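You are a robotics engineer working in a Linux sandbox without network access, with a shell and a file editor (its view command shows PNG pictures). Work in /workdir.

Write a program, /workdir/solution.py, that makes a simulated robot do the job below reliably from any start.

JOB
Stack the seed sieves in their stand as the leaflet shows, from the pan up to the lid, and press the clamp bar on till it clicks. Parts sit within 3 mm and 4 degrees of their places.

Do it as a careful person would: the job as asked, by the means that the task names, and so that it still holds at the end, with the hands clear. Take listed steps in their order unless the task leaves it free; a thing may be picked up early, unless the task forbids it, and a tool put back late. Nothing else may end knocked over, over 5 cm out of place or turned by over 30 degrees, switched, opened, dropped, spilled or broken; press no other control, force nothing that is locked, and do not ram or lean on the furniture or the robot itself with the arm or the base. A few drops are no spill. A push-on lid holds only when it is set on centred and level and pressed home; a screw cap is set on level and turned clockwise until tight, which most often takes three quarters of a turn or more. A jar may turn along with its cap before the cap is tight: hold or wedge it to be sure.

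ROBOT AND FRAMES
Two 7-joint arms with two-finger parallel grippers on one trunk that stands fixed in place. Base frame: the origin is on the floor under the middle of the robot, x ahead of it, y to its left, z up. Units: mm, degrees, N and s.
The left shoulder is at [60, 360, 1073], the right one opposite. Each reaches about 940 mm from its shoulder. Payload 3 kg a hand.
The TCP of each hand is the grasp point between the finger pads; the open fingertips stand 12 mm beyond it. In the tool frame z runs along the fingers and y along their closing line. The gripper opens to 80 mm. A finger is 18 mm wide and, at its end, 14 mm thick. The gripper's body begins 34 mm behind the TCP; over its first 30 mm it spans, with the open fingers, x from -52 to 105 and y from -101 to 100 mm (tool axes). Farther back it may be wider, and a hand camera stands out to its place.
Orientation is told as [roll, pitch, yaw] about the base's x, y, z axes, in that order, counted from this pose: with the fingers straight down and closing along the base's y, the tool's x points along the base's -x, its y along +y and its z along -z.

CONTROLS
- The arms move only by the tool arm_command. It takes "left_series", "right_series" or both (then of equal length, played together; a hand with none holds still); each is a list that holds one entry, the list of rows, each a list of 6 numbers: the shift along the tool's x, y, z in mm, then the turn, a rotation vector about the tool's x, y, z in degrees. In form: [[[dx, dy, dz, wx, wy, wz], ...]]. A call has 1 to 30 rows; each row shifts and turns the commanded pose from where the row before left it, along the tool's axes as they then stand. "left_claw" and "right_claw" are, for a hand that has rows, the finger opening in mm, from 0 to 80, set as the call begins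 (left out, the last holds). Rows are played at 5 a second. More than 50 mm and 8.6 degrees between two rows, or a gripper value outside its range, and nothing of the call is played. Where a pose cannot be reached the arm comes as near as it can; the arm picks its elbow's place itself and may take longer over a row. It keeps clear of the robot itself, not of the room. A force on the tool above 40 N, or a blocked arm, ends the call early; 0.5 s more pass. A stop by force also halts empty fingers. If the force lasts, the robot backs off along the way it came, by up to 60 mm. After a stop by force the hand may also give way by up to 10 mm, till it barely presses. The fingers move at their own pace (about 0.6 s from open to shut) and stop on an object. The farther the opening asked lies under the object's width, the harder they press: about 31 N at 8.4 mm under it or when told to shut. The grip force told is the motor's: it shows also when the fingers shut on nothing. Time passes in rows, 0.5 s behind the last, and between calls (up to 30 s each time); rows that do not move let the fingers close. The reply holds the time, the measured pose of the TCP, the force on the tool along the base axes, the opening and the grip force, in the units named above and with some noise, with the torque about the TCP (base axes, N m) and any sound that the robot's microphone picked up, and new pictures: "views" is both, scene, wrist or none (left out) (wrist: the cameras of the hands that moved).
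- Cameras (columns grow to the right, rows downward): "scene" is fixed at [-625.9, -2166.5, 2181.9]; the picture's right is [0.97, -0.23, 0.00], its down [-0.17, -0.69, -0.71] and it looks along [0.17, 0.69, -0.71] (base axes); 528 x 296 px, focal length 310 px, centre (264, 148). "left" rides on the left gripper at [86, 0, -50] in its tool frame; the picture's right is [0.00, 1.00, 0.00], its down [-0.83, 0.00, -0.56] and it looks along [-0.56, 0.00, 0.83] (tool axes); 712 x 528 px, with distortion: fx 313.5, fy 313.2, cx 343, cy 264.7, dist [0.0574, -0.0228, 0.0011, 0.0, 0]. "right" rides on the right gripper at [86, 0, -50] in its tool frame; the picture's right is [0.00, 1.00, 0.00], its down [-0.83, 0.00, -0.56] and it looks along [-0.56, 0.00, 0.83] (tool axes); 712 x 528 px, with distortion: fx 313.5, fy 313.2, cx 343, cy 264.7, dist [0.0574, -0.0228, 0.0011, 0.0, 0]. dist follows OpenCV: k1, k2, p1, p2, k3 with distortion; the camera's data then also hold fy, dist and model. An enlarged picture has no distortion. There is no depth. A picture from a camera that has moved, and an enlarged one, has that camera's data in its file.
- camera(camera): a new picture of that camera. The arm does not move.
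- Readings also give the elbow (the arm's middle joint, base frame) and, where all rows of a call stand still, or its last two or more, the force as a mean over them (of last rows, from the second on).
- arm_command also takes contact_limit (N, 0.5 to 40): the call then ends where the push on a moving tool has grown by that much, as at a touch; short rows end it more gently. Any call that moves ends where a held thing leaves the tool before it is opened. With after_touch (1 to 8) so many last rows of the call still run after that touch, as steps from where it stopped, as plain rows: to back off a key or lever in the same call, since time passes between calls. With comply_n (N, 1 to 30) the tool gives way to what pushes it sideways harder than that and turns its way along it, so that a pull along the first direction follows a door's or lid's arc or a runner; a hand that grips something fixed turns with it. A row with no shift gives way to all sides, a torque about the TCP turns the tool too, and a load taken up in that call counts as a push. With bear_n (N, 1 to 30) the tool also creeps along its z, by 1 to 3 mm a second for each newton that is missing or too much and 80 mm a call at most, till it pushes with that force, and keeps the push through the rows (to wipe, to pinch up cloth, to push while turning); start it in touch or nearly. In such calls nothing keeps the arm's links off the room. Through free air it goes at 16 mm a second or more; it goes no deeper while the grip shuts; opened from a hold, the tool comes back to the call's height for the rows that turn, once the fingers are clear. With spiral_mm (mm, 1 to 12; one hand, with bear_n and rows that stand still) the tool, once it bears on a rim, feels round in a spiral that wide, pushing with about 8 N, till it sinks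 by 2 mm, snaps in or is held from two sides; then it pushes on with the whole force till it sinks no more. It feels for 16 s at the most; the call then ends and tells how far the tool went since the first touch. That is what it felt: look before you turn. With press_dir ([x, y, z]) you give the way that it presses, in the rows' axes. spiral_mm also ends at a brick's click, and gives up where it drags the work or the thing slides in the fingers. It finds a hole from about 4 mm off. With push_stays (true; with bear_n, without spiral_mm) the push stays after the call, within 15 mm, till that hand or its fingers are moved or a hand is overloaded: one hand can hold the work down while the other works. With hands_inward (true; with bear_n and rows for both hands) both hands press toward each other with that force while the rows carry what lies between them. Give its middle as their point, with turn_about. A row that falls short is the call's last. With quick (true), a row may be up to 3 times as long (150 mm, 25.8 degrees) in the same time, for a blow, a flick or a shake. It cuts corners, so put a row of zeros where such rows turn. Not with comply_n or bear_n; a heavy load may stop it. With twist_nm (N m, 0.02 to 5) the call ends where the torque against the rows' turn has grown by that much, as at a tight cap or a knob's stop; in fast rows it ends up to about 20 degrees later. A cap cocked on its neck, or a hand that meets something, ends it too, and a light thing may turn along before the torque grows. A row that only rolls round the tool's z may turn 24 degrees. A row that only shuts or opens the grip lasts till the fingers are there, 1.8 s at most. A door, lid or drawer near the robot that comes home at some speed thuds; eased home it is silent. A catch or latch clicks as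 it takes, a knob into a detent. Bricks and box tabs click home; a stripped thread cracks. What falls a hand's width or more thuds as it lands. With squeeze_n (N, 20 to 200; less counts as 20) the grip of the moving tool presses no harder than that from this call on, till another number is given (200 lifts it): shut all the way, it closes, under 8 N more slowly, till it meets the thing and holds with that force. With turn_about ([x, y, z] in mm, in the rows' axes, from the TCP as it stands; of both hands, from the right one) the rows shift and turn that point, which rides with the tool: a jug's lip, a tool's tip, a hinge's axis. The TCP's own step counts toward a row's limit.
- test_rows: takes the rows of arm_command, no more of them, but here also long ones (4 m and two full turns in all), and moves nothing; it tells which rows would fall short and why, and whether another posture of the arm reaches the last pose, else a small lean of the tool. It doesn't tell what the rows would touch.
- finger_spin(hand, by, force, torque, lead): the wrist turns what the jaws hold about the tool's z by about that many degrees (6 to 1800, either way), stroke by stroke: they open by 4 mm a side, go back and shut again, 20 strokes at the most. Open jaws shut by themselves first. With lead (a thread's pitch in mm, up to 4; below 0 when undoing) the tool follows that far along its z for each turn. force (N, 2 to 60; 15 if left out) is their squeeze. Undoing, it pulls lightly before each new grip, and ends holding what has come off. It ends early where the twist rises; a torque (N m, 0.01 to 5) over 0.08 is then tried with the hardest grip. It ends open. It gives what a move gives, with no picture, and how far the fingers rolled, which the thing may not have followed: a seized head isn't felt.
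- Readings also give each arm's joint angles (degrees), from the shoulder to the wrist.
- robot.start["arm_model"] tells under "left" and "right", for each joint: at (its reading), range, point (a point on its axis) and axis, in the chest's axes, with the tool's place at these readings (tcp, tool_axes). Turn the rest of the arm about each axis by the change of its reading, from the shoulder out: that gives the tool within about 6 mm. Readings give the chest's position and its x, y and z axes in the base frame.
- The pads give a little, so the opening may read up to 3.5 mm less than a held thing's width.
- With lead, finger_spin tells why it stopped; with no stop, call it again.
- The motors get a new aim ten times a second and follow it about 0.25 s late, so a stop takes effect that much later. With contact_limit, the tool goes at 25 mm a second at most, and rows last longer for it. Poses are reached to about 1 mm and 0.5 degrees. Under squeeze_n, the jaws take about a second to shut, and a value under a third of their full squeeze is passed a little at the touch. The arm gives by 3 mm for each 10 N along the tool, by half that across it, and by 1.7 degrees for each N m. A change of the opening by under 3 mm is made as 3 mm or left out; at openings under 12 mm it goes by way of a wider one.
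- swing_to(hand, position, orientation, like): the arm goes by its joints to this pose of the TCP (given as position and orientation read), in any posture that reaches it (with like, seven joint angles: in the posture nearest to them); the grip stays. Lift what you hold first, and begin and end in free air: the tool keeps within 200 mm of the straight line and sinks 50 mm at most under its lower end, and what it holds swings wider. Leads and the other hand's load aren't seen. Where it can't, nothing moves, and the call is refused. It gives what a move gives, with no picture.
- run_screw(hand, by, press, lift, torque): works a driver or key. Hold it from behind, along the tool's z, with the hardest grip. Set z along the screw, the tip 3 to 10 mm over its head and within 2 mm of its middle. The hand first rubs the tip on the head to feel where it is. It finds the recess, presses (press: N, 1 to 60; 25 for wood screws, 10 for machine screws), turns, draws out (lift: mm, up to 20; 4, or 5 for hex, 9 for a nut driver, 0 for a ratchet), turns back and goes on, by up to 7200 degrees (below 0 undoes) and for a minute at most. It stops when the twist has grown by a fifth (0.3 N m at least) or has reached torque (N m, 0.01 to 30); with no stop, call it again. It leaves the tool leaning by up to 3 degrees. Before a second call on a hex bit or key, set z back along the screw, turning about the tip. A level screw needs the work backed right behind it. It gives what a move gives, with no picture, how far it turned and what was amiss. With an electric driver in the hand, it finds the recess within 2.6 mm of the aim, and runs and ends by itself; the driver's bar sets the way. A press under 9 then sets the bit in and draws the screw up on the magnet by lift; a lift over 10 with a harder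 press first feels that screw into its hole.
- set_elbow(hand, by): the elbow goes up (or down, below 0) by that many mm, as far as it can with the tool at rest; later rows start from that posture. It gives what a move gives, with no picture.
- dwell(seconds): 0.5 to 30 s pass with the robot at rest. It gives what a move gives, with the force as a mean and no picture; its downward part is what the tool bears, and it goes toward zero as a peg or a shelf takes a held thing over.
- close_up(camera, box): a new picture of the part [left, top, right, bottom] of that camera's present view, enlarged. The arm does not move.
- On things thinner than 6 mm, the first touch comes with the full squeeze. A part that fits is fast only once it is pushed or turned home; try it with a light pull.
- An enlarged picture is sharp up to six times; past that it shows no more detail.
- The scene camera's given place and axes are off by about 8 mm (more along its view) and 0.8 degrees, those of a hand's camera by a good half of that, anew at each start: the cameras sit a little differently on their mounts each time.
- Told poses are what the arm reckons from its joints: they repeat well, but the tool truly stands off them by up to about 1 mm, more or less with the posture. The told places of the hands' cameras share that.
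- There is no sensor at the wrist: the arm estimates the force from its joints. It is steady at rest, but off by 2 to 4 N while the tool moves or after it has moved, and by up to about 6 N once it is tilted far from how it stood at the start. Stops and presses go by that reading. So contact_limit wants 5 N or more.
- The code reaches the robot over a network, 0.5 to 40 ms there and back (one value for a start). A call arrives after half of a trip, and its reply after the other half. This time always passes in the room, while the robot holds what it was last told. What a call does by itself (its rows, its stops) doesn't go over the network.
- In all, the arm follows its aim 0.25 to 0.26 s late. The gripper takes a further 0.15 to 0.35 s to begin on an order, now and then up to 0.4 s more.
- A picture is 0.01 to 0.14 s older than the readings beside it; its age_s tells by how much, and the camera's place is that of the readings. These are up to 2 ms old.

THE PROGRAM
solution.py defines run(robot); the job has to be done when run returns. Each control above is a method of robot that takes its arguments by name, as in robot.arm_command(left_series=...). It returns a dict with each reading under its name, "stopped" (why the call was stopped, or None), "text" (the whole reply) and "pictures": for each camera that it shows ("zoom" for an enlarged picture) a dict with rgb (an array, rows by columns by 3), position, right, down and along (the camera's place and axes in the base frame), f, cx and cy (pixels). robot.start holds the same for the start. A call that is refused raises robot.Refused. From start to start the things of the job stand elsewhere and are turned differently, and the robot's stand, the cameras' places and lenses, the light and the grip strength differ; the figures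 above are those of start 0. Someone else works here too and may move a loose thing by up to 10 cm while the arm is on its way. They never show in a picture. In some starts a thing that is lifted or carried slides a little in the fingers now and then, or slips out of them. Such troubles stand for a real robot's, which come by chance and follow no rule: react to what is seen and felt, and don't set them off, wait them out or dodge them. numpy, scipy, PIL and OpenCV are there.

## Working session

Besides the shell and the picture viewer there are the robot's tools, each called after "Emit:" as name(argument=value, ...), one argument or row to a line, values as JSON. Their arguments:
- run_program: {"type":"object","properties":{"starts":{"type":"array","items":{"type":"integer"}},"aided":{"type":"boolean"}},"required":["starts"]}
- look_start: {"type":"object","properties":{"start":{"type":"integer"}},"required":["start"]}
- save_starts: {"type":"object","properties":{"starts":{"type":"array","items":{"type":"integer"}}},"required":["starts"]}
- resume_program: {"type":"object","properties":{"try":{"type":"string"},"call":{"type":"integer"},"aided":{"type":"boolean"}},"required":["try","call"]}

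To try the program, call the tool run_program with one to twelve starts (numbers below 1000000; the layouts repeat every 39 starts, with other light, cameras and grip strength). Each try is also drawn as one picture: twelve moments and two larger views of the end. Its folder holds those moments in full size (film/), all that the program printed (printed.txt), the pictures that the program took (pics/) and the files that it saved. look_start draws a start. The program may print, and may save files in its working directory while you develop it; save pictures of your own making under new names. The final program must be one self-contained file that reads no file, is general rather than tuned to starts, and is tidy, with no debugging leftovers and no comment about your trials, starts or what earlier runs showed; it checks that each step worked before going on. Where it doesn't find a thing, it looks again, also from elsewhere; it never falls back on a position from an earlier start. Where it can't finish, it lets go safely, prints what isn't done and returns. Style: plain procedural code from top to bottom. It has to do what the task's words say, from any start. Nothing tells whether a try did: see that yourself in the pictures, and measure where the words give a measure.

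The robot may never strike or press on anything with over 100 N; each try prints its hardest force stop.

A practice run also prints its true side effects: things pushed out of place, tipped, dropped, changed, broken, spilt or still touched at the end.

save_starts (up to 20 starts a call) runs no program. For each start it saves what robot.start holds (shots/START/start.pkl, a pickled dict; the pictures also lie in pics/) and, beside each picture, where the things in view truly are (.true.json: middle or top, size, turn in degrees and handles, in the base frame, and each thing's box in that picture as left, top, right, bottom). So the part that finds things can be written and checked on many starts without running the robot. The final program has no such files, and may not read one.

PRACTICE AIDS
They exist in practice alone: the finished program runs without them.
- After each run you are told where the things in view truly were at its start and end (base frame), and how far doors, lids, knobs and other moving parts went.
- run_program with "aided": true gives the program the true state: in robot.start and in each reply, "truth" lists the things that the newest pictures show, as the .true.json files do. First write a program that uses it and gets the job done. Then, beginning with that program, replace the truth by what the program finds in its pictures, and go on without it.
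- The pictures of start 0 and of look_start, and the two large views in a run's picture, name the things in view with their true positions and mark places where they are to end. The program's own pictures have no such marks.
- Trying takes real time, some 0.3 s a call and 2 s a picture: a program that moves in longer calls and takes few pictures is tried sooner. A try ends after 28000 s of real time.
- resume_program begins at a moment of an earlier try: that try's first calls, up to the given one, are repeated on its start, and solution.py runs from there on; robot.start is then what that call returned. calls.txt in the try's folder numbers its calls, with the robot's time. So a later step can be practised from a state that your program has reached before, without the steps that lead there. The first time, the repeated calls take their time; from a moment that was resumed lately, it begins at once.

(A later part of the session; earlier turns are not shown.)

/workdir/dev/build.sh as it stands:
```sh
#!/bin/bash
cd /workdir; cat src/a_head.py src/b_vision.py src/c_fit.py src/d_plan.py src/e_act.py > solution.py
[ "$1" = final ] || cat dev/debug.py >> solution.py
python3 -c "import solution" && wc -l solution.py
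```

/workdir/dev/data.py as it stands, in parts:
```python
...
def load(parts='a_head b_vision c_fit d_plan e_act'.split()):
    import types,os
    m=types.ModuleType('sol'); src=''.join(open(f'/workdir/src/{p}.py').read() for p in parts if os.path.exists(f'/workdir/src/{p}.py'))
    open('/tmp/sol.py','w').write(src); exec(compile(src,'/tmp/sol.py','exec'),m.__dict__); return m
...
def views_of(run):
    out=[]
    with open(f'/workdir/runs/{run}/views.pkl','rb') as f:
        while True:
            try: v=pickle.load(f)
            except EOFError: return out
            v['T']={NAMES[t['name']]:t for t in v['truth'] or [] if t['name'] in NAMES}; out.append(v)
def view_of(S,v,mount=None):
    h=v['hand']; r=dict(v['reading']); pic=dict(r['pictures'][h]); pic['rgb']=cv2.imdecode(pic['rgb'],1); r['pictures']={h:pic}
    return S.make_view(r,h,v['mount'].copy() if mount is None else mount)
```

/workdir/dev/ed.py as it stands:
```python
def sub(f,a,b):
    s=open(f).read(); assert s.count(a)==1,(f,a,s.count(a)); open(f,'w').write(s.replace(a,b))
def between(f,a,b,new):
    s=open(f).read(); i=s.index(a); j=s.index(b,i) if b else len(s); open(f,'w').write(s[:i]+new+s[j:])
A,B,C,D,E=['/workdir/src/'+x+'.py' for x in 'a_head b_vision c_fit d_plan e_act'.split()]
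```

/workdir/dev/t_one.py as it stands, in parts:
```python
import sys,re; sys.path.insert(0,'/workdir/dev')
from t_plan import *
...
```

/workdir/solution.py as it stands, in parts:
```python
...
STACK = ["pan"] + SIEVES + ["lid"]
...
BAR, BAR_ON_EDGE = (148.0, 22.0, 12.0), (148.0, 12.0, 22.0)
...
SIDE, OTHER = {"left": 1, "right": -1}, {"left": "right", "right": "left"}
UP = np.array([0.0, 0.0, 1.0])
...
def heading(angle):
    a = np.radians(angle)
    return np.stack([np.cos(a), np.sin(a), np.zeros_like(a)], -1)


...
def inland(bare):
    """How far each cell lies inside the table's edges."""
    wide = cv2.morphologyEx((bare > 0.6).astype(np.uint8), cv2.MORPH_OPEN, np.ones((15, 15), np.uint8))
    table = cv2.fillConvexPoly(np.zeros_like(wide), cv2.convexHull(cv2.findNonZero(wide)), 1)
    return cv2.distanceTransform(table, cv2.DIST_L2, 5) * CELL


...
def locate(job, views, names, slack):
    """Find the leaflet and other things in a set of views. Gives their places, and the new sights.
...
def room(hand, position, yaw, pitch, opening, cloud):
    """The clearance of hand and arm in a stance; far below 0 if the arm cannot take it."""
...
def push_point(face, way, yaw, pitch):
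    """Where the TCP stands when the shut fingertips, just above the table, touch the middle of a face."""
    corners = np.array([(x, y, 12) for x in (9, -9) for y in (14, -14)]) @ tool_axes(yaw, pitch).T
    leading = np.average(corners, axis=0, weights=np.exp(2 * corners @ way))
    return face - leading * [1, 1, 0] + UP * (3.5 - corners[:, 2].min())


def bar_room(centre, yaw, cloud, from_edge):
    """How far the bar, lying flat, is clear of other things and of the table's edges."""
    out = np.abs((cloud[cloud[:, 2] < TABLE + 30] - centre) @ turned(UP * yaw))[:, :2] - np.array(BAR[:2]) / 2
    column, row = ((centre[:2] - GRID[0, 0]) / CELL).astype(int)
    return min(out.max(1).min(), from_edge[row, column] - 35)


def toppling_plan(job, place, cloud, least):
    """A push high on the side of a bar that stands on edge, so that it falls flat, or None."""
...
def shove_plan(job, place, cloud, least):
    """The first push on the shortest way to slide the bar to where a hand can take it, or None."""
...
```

```bash
cd /workdir; grep -m1 " front " runs/044_start460/log.txt; python3 - <<'E'
import sys,base64; sys.path.insert(0,'/workdir/dev')
from data import *
S=load(); V=views_of('044_start460')[:6]
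job={'mounts':{h:np.zeros(6) for h in S.SIDE},'sights':[],'moves':['pan']}
views=[view_of(S,v,job['mounts'][v['hand']]) for v in V]
S.locate(job,views,S.STACK,12); P,s=S.locate(job,views,S.PARTS+['stand'],5)
def plain(x):
    if isinstance(x,dict): return {k:plain(v) for k,v in x.items()}
    if isinstance(x,(tuple,list)): return [plain(v) for v in x]
    return np.asarray(x).tolist() if not isinstance(x,str) and x is not None else x
ids=list({id(x['place']):x['place'] for x in s}.values())
open('dev/hook_edge.py','w').write(f'''
_PL={plain(ids)}
for _p in _PL: _p['centre']=np.array(_p['centre'])
_SI=[dict(hand=h,camera=(np.array(c[0]),np.array(c[1])),place=_PL[k],ray=np.array(r),yaw=None) for h,c,k,r in {[(x['hand'],plain(x['camera']),[id(p) for p in ids].index(id(x['place'])),plain(x['ray'])) for x in s]}]
_PRE=lambda clock: dict(seated=list(STACK),front=90.0,sights=_SI,mounts={{h:np.array(m) for h,m in {plain(job['mounts'])}.items()}})
''')
E
dev/build.sh; cat dev/hook_edge.py >> solution.py; python3 -c "import solution"
```

```text
  24.9 front 90.00 1.37
1512 solution.py
```

Emit:
resume_program(
  try="044_start460",
  call=252,
  aided=true,
)

```text
start 460: the program ran to its end; ended at 2609 s after 850 calls; force stops 0; side effects: none; picture: runs/046_start460/film.png
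truly, at the start (base frame, mm): sieve stand middle [477.0, 1.0, 832.0], turned -161.0 degrees; seed pan middle [412.0, 148.0, 753.0], turned 161.0 degrees; blue sieve middle [687.0, 74.0, 753.0], turned -124.0 degrees; green sieve middle [319.0, -146.0, 753.0], turned 59.0 degrees; yellow sieve middle [872.0, -92.0, 753.0], turned 114.0 degrees; orange sieve middle [510.0, -125.0, 753.0], turned -73.0 degrees; red sieve middle [826.0, 154.0, 753.0], turned -168.0 degrees; sieve lid middle [704.0, -57.0, 753.0], turned -83.0 degrees; clamp bar middle [294.0, 103.0, 746.0], turned -110.0 degrees; leaflet middle [610.0, -294.0, 873.0], turned -177.0 degrees
truly, at the end (base frame, mm): sieve stand middle [477.0, 1.0, 832.0], turned -161.0 degrees; seed pan middle [477.0, 1.0, 767.0], turned 163.0 degrees; blue sieve middle [477.0, 1.0, 788.0], turned -161.0 degrees; green sieve middle [478.0, 0.0, 809.0], turned -161.0 degrees; yellow sieve middle [478.0, 0.0, 830.0], turned -160.0 degrees; orange sieve middle [477.0, 0.0, 851.0], turned -160.0 degrees; red sieve middle [477.0, 0.0, 872.0], turned -161.0 degrees; sieve lid middle [477.0, 0.0, 893.0], turned -83.0 degrees; clamp bar middle [349.0, 77.0, 751.0], turned -127.0 degrees
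bar: it is not where it was
Not in place: bar
```

```bash
cd /workdir; grep "PLAN\|ANY\|TIPPED\| bar {\|!! \|limit=14\|limit=32\|touch_down" runs/046_start460/log.txt | cut -c1-230
```

```text
 665.0     bar {centre=[246.0 -219.0 740.0] yaw=90.00 doubtful=True} err[-82.0 -310.0 0.0] true yaw -108.0 tilt 90
 688.4 !! not seated bar None
 688.4 PLAN bar {merit=20.62 hand=left yaw=270.00 pitch=0.00 point=[246.0 -159.0 754.0] put=250.00 spot=[690.0 0.0 740.0] opening=45.00} 0.66
 706.1 ANY bar [240.7 -218.8 738.2] up [0.0 -0.0 10.0] merit 0.34 raised 0.00 1 err[-87.3 -309.8 -1.8] true yaw -108.0 tilt 90
 706.1 !! next_move it is not where it was
 760.5     bar {centre=[324.0 90.0 740.0] yaw=65.00 doubtful=True} err[-4.0 -1.0 0.0] true yaw -108.0 tilt 90
 783.0 !! not seated bar None
 783.0 PLAN bar {merit=17.41 hand=right yaw=65.00 pitch=0.00 point=[324.0 90.0 754.0] put=19.03 opening=45.00} 0.02
 797.4 TIPPED bar [327.2 90.2 748.0] up [-1.3 -0.0 9.9] merit 0.25 raised 0.00 1 err[-0.8 -0.8 8.0] true yaw -108.0 tilt 90
 797.4 PLAN bar {merit=57.00 hand=right yaw=71.62 pitch=0.00 point=[296.4 99.3 768.5] end=[323.0 90.5 768.5] opening=0.00} 0.73
 814.6       #89 r 2 {contact_limit=14.00} -> [323.4 89.9 768.0] [0.1 0.1 71.7] F [-2.2 1.6 0.8] w 0.00   elbow (179 -168 1309)
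 870.3     bar {centre=[339.0 84.0 740.0] yaw=85.00 doubtful=True} err[-5.0 -2.0 0.0] true yaw -102.0 tilt 90
 891.3 !! not seated bar None
 891.3 PLAN bar {merit=17.36 hand=right yaw=85.00 pitch=0.00 point=[339.0 84.0 754.0] put=19.03 opening=45.00} 0.02
 905.2 TIPPED bar [342.2 85.8 744.3] up [-1.3 -0.4 9.9] merit 0.23 raised 0.00 1 err[-1.8 -0.2 4.3] true yaw -102.0 tilt 90
 905.2 PLAN bar {merit=53.93 hand=right yaw=92.61 pitch=0.00 point=[371.5 72.6 768.5] end=[344.2 78.6 768.5] opening=0.00} 0.82
 922.5       #135 r 2 {contact_limit=14.00} -> [344.3 78.8 769.0] [0.3 -0.3 92.7] F [-1.0 -2.1 -0.7] w 0.00   elbow (206 -186 1308)
 980.8     bar {centre=[327.0 95.3 740.0] yaw=74.32} err[2.0 5.3 0.0] true yaw -106.0 tilt 90
 980.8 PLAN bar {merit=17.39 hand=right yaw=74.32 pitch=0.00 point=[327.0 95.3 754.0] put=19.07 opening=45.00} 0.02
1006.5 ANY bar [327.0 87.4 740.2] up [0.0 0.0 10.0] merit 0.39 raised 0.00 1 err[2.0 -2.6 0.2] true yaw -106.0 tilt 90
1006.5 PLAN bar {merit=57.00 hand=right yaw=74.34 pitch=0.00 point=[293.8 97.0 768.5] end=[320.7 89.4 768.5] opening=0.00} 0.89
1023.3       #176 r 2 {contact_limit=14.00} -> [320.5 89.4 768.4] [0.0 -0.6 74.3] F [0.0 -0.1 0.4] w 0.00   elbow (177 -168 1310)
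1079.7     bar {centre=[342.0 91.7 740.0] yaw=74.26} err[2.0 4.7 0.0] true yaw -106.0 tilt 90
1079.7 PLAN bar {merit=17.39 hand=right yaw=74.26 pitch=0.00 point=[342.0 91.7 754.0] put=19.03 opening=45.00} 0.02
1105.4 ANY bar [342.1 83.8 740.1] up [0.0 0.0 10.0] merit 0.38 raised 0.00 1 err[2.1 -3.2 0.1] true yaw -106.0 tilt 90
1105.4 PLAN bar {merit=53.41 hand=right yaw=74.25 pitch=0.00 point=[308.9 93.2 768.5] end=[335.8 85.6 768.5] opening=0.00} 0.74
1123.3       #218 r 2 {contact_limit=14.00} -> [335.3 86.1 767.6] [0.4 0.0 74.4] F [-1.1 1.6 -0.2] w 0.00   elbow (204 -182 1306)
1181.3     bar {centre=[357.1 87.7 740.0] yaw=74.53} err[2.1 4.7 0.0] true yaw -105.0 tilt 90
1181.3 PLAN bar {merit=17.39 hand=right yaw=74.53 pitch=0.00 point=[357.1 87.7 754.0] put=18.99 opening=45.00} 0.02
1206.7 ANY bar [356.9 79.9 739.9] up [0.0 0.0 10.0] merit 0.38 raised 0.00 1 err[1.9 -3.1 -0.1] true yaw -105.0 tilt 90
1206.7 PLAN bar {merit=55.73 hand=left yaw=284.57 pitch=0.00 point=[383.9 71.8 768.5] end=[356.9 79.2 768.5] opening=0.00} 0.72
1223.8 TIPPED bar [358.7 82.0 748.4] up [-5.6 1.8 8.1] merit 0.48 raised 0.00 1 err[3.7 -1.0 8.4] true yaw -105.0 tilt 90
1223.8 PLAN bar {merit=56.73 hand=left yaw=284.85 pitch=0.00 point=[386.3 74.1 768.5] end=[359.2 81.4 768.5] opening=0.00} 0.83
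1228.7       #262 l 2 {contact_limit=14.00} -> [358.9 81.2 768.9] [-0.3 -0.1 -75.1] F [0.4 -1.8 0.2] w 0.00   elbow (197 239 1344)
1285.8     bar {centre=[333.0 87.0 740.0] yaw=60.00 doubtful=True} err[-5.0 -1.0 0.0] true yaw -113.0 tilt 90
1308.1 !! not seated bar None
1308.1 PLAN bar {merit=17.43 hand=right yaw=60.00 pitch=0.00 point=[333.0 87.0 754.0] put=19.13 opening=45.00} 0.02
1322.5 TIPPED bar [328.8 90.7 748.7] up [6.3 -3.0 7.2] merit 0.60 raised 0.00 1 err[-9.2 2.7 8.7] true yaw -113.0 tilt 90
1322.5 PLAN bar {merit=57.00 hand=right yaw=66.53 pitch=0.00 point=[307.4 99.2 768.5] end=[333.1 88.1 768.5] opening=0.00} 0.87
1339.2       #310 r 2 {contact_limit=14.00} -> [333.2 87.5 768.5] [0.0 0.0 66.5] F [-2.7 0.5 -0.3] w 0.00   elbow (183 -169 1308)
1396.5     bar {centre=[355.3 87.6 740.0] yaw=70.09} err[2.3 4.6 0.0] true yaw -110.0 tilt 90
1417.8 !! not seated bar None
1417.8 PLAN bar {merit=17.40 hand=right yaw=70.09 pitch=0.00 point=[355.3 87.6 754.0] put=19.12 opening=45.00} 0.02
1432.0 ANY bar [354.4 79.6 739.9] up [0.0 0.0 10.0] merit 0.39 raised 0.00 1 err[1.4 -3.4 -0.1] true yaw -110.0 tilt 90
1432.0 PLAN bar {merit=55.73 hand=left yaw=280.12 pitch=0.00 point=[380.6 69.4 768.5] end=[354.3 78.9 768.5] opening=0.00} 0.78
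1449.1 TIPPED bar [356.9 81.7 749.1] up [-5.6 2.2 8.0] merit 0.49 raised 0.00 1 err[3.9 -1.3 9.1] true yaw -110.0 tilt 90
1449.1 PLAN bar {merit=56.73 hand=left yaw=280.39 pitch=0.00 point=[383.7 71.5 768.5] end=[357.3 80.9 768.5] opening=0.00} 0.81
1454.0       #359 l 2 {contact_limit=14.00} -> [357.4 81.2 768.8] [0.0 -0.1 -79.7] F [1.0 -2.6 -0.3] w 0.00   elbow (196 238 1344)
1511.7     bar {centre=[333.0 87.0 740.0] yaw=65.00 doubtful=True} err[-4.0 -3.0 0.0] true yaw -122.0 tilt 90
1534.4 !! not seated bar None
1534.4 PLAN bar {merit=17.41 hand=right yaw=65.00 pitch=0.00 point=[333.0 87.0 754.0] put=19.00 opening=45.00} 0.02
1548.8 ANY bar [335.1 90.6 745.8] up [-0.3 -0.6 10.0] merit 0.25 raised 0.00 1 err[-1.9 0.6 5.8] true yaw -122.0 tilt 90
1548.8 PLAN bar {merit=57.00 hand=right yaw=57.89 pitch=0.00 point=[309.4 104.5 768.5] end=[333.1 89.6 768.5] opening=0.00} 0.85
1565.5       #407 r 2 {contact_limit=14.00} -> [333.9 89.8 767.9] [-0.2 -0.2 57.8] F [-1.0 0.0 -0.1] w 0.00   elbow (181 -167 1307)
1622.1     bar {centre=[356.4 84.9 740.0] yaw=54.41} err[4.4 3.9 0.0] true yaw -126.0 tilt 90
1644.2 !! not seated bar None
1644.2 PLAN bar {merit=17.44 hand=right yaw=54.41 pitch=0.00 point=[356.4 84.9 754.0] put=19.18 opening=45.00} 0.02
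1658.7 ANY bar [352.9 76.8 740.0] up [0.0 0.0 10.0] merit 0.39 raised 0.00 1 err[0.9 -4.2 0.0] true yaw -126.0 tilt 90
1658.7 PLAN bar {merit=56.00 hand=right yaw=354.33 pitch=0.00 point=[370.0 55.5 768.5] end=[347.3 71.8 768.5] opening=0.00} 0.77
1673.7 TIPPED bar [344.9 85.3 749.8] up [4.9 -3.6 8.0] merit 0.42 raised 0.00 1 err[-7.1 4.3 9.8] true yaw -126.0 tilt 90
1673.7 PLAN bar {merit=56.00 hand=right yaw=354.43 pitch=0.00 point=[370.7 58.5 768.5] end=[348.0 74.8 768.5] opening=0.00} 0.80
1678.5       #455 r 2 {contact_limit=14.00} -> [347.6 75.1 767.9] [0.0 0.1 -5.6] F [-0.4 -0.1 -1.0] w 0.00   elbow (207 -186 1307)
1735.2     bar {centre=[336.0 93.0 740.0] yaw=50.00 doubtful=True} err[-1.0 -1.0 0.0] true yaw -136.0 tilt 90
1756.5 !! not seated bar None
1756.5 PLAN bar {merit=17.45 hand=right yaw=50.00 pitch=0.00 point=[336.0 93.0 754.0] put=18.96 opening=45.00} 0.01
1771.2 TIPPED bar [336.0 92.5 755.6] up [-2.8 0.7 9.6] merit 0.20 raised 0.00 1 err[-1.0 -1.5 15.6] true yaw -136.0 tilt 90
1771.2 PLAN bar {merit=57.00 hand=right yaw=43.69 pitch=0.00 point=[313.3 114.5 768.5] end=[332.6 94.2 768.5] opening=0.00} 0.85
1788.5       #501 r 2 {contact_limit=14.00} -> [332.7 94.6 768.3] [0.2 0.4 44.0] F [-2.1 1.3 -0.9] w 0.00   elbow (207 -181 1304)
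1846.3     bar {centre=[345.0 81.0 740.0] yaw=50.00 doubtful=True} err[-3.0 -1.0 0.0] true yaw -136.0 tilt 90
1868.4 !! not seated bar None
1868.4 PLAN bar {merit=17.45 hand=right yaw=50.00 pitch=0.00 point=[345.0 81.0 754.0] put=19.12 opening=45.00} 0.02
1883.1 ANY bar [345.8 82.8 745.7] up [-0.3 -0.7 10.0] merit 0.24 raised 0.00 1 err[-2.2 0.8 5.7] true yaw -136.0 tilt 90
1883.1 PLAN bar {merit=57.00 hand=right yaw=44.26 pitch=0.00 point=[324.7 102.6 768.5] end=[344.2 82.5 768.5] opening=0.00} 0.62
1900.2       #547 r 2 {contact_limit=14.00} -> [344.5 82.3 767.9] [0.0 0.0 44.3] F [-3.5 0.5 -1.3] w 0.00   elbow (209 -186 1305)
1956.2     bar {centre=[357.0 69.0 740.0] yaw=50.00 doubtful=True} err[-3.0 -1.0 0.0] true yaw -136.0 tilt 90
1975.0 !! not seated bar None
1975.0 PLAN bar {merit=20.27 hand=right yaw=230.00 pitch=5.00 point=[318.4 23.0 754.5] put=290.00 spot=[690.0 0.0 740.0] opening=45.00} 0.89
1991.2 ANY bar [354.5 65.4 739.5] up [-0.0 0.0 10.0] merit 0.30 raised 0.00 1 err[-5.5 -4.6 -0.5] true yaw -136.0 tilt 90
1991.2 PLAN bar {merit=55.25 hand=right yaw=328.93 pitch=0.00 point=[373.7 42.1 768.5] end=[354.2 62.3 768.5] opening=0.00} 0.79
2010.4 TIPPED bar [354.3 76.7 750.9] up [4.0 -4.2 8.1] merit 0.29 raised 0.00 1 err[-5.7 6.7 10.9] true yaw -136.0 tilt 90
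2010.4 PLAN bar {merit=55.52 hand=right yaw=329.01 pitch=0.00 point=[370.0 44.3 768.5] end=[350.6 64.5 768.5] opening=0.00} 0.77
2015.2       #595 r 2 {contact_limit=14.00} -> [350.8 64.0 768.2] [0.0 -0.3 -31.1] F [-1.2 1.3 -0.7] w 0.00   elbow (200 -186 1311)
2071.7     bar {centre=[348.0 87.0 740.0] yaw=35.00 doubtful=True} err[1.0 3.0 0.0] true yaw -140.0 tilt 90
2093.1 !! not seated bar None
2093.1 PLAN bar {merit=17.49 hand=right yaw=35.00 pitch=0.00 point=[348.0 87.0 754.0] put=19.22 opening=45.00} 0.02
2108.2 ANY bar [344.5 83.5 739.0] up [-0.0 -0.0 10.0] merit 0.21 raised 0.00 1 err[-2.5 -0.5 -1.0] true yaw -140.0 tilt 90
2108.2 PLAN bar {merit=57.00 hand=right yaw=40.24 pitch=0.00 point=[324.2 107.3 768.5] end=[342.2 85.9 768.5] opening=0.00} 0.84
2125.5       #641 r 2 {contact_limit=14.00} -> [342.3 86.3 768.6] [0.0 -0.2 40.2] F [-2.3 1.3 1.5] w 0.00   elbow (207 -184 1305)
2181.0     bar {centre=[354.0 72.0 740.0] yaw=50.00 doubtful=True} err[-3.0 -1.0 0.0] true yaw -136.0 tilt 90
2200.2 !! not seated bar None
2200.2 PLAN bar {merit=12.16 hand=right yaw=50.00 pitch=0.00 point=[354.0 72.0 754.0] put=19.04 opening=45.00} 0.02
2211.4 ANY bar [354.3 73.8 747.3] up [-0.1 -0.6 10.0] merit 0.22 raised 0.00 1 err[-2.7 0.8 7.3] true yaw -136.0 tilt 90
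2211.4 PLAN bar {merit=56.00 hand=right yaw=343.88 pitch=0.00 point=[370.0 44.6 768.5] end=[350.6 64.8 768.5] opening=0.00} 0.76
2226.6 TIPPED bar [350.3 79.2 750.8] up [4.1 -4.4 8.0] merit 0.40 raised 0.00 1 err[-6.7 6.2 10.8] true yaw -136.0 tilt 90
2226.6 PLAN bar {merit=56.00 hand=right yaw=343.98 pitch=0.00 point=[370.9 47.6 768.5] end=[351.5 67.8 768.5] opening=0.00} 0.81
2231.4       #689 r 2 {contact_limit=14.00} -> [351.5 68.3 768.6] [0.1 -0.1 -16.2] F [-1.9 0.1 -1.1] w 0.00   elbow (189 -177 1310)
2284.3     bar {centre=[339.1 84.8 740.0] yaw=33.72} err[-4.9 -4.2 0.0] true yaw -147.0 tilt 90
2305.0 !! not seated bar None
2305.0 PLAN bar {merit=17.49 hand=right yaw=33.72 pitch=0.00 point=[339.1 84.8 754.0] put=19.12 opening=45.00} 0.02
2320.1 ANY bar [344.4 85.8 740.8] up [-0.0 -0.0 10.0] merit 0.31 raised 0.00 1 err[0.4 -3.2 0.8] true yaw -147.0 tilt 90
2320.1 PLAN bar {merit=57.00 hand=right yaw=33.26 pitch=0.00 point=[324.6 114.0 768.5] end=[340.0 90.6 768.5] opening=0.00} 0.76
2337.0       #735 r 2 {contact_limit=14.00} -> [340.0 91.0 768.4] [0.0 0.0 33.3] F [-1.4 0.4 0.0] w 0.00   elbow (208 -182 1304)
2393.3     bar {centre=[348.0 71.3 740.0] yaw=33.54} err[-5.0 -4.7 0.0] true yaw -147.0 tilt 90
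2415.1 !! not seated bar None
2415.1 PLAN bar {merit=19.78 hand=right yaw=213.54 pitch=0.00 point=[331.4 60.2 754.0] put=293.54 spot=[690.0 -30.0 740.0] opening=45.00} 0.85
2427.3 TIPPED bar [342.7 56.8 753.1] up [-4.2 6.7 6.1] merit 0.43 raised 0.00 1 err[-10.3 -19.2 13.1] true yaw -147.0 tilt 90
2427.3 PLAN bar {merit=56.41 hand=right yaw=347.91 pitch=0.00 point=[369.9 46.6 768.5] end=[354.7 70.1 768.5] opening=0.00} 0.77
2445.7 TIPPED bar [354.3 71.5 747.4] up [-1.4 0.9 9.9] merit 0.45 raised 0.00 1 err[1.3 -4.5 7.4] true yaw -147.0 tilt 90
2445.7 PLAN bar {merit=56.93 hand=right yaw=47.96 pitch=0.00 point=[337.8 107.5 768.5] end=[353.1 84.0 768.5] opening=0.00} 0.67
2458.9 TIPPED bar [352.5 71.7 749.4] up [-3.5 5.0 7.9] merit 0.45 raised 0.00 1 err[-0.5 -4.3 9.4] true yaw -147.0 tilt 90
2458.9 PLAN bar {merit=56.41 hand=right yaw=347.82 pitch=0.00 point=[364.6 46.2 768.5] end=[349.4 69.7 768.5] opening=0.00} 0.67
2472.2 TIPPED bar [354.6 71.9 749.2] up [-1.2 1.3 9.8] merit 0.26 raised 0.00 1 err[1.6 -4.1 9.2] true yaw -147.0 tilt 90
2472.2 PLAN bar {merit=56.93 hand=right yaw=47.94 pitch=0.00 point=[337.6 107.8 768.5] end=[352.9 84.3 768.5] opening=0.00} 0.62
2485.3 TIPPED bar [352.6 71.6 749.5] up [-3.6 5.1 7.8] merit 0.45 raised 0.00 1 err[-0.4 -4.4 9.5] true yaw -147.0 tilt 90
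2489.4       #798 r 2 {contact_limit=14.00} -> [352.2 84.2 767.9] [-0.1 -0.3 47.8] F [-1.2 1.3 -0.3] w 0.00   elbow (192 -171 1305)
2545.5     bar {centre=[360.0 66.0 740.0] yaw=35.00 doubtful=True} err[-2.0 2.0 0.0] true yaw -139.0 tilt 90
2567.0 !! not seated bar None
2567.0 PLAN bar {merit=20.04 hand=right yaw=215.00 pitch=0.00 point=[327.2 43.1 754.0] put=295.00 spot=[690.0 0.0 740.0] opening=45.00} 0.74
2579.2 ANY bar [359.0 59.6 749.6] up [-0.1 -1.2 9.9] merit 0.21 raised 0.00 1 err[-3.0 -4.4 9.6] true yaw -139.0 tilt 90
2579.2 PLAN bar {merit=54.52 hand=left yaw=296.12 pitch=0.00 point=[391.2 50.1 768.5] end=[372.8 71.2 768.5] opening=0.00} 0.64
2596.6 TIPPED bar [357.4 69.2 751.4] up [3.7 -4.4 8.2] merit 0.40 raised 0.00 1 err[-4.6 5.2 11.4] true yaw -139.0 tilt 90
2596.6 PLAN bar {merit=55.52 hand=left yaw=296.40 pitch=0.00 point=[388.9 50.8 768.5] end=[370.3 71.8 768.5] opening=0.00} 0.71
2601.3       #847 l 2 {contact_limit=14.00} -> [370.2 71.9 769.4] [0.2 -0.2 -63.5] F [2.0 -2.8 0.3] w 0.00   elbow (200 235 1340)
```

```bash
cd /workdir; PYTHONPATH=dev python3 - <<'E'
from ed import *
between(D,'def toppling_plan(','def shove_plan(','''def toppling_plan(job, place, cloud, least):
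    """A rising push high on the side of a bar that stands on edge, so that it falls flat, or None."""
    plans = []
    for way in heading(place["yaw"] + np.array([90.0, -90.0])):
        landing = min(bar_room(place["centre"] + 17 * way, place["yaw"], cloud, inland(job["bare"])), 40)
        for pitch, hand, yaw in product((0.0, 15.0, 30.0), SIDE, place["yaw"] + np.arange(0.0, 360.0, 15.0)):
            touch = push_point(place["centre"] - way * BAR_ON_EDGE[1] / 2 + UP * 11, way, yaw, pitch)
            point, end = [touch + (way + UP * 0.45) * along for along in (-10, 22)]
            free = min(room(hand, at, yaw, pitch, 0.0, cloud) for at in (point, end))
            if free >= least:
                merit = free + landing - pitch / 6 + 2 * abs(heading(yaw + 90) @ way) + (hand == job["hand"])
                plans.append({"merit": merit, "hand": hand, "yaw": yaw, "pitch": pitch, "point": point, "end": end})
    return max(plans, key=lambda plan: plan["merit"], default=None)


''')
E
dev/build.sh; cat dev/hook_edge.py >> solution.py; cat >> solution.py <<'E'
MOVES_EACH = 2
_P0 = _PRE
_PRE = lambda clock: dict(_P0(clock), moves=['pan'])
MORE_OUTLOOKS = []
_rv = review
def review(job, name): return False
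def clear_hands(job): pass
E
python3 -c "import solution"; uptime; ps aux --sort=-%cpu | head -4 | cut -c1-150
```

```text
1512 solution.py
 23:31:23 up 21:14,  0 users,  load average: 0.19, 0.16, 0.16
USER       PID %CPU %MEM    VSZ   RSS TTY      STAT START   TIME COMMAND
root         1  0.5  0.3  67564 14568 ?        S<Ll 02:16   6:58 /process_api --firecracker-init --addr 0.0.0.0:2024 --max-ws-buffer-size 32768 --bloc
root     15271  0.3  0.0      0     0 ?        I    22:35   0:11 [kdamond.0]
```

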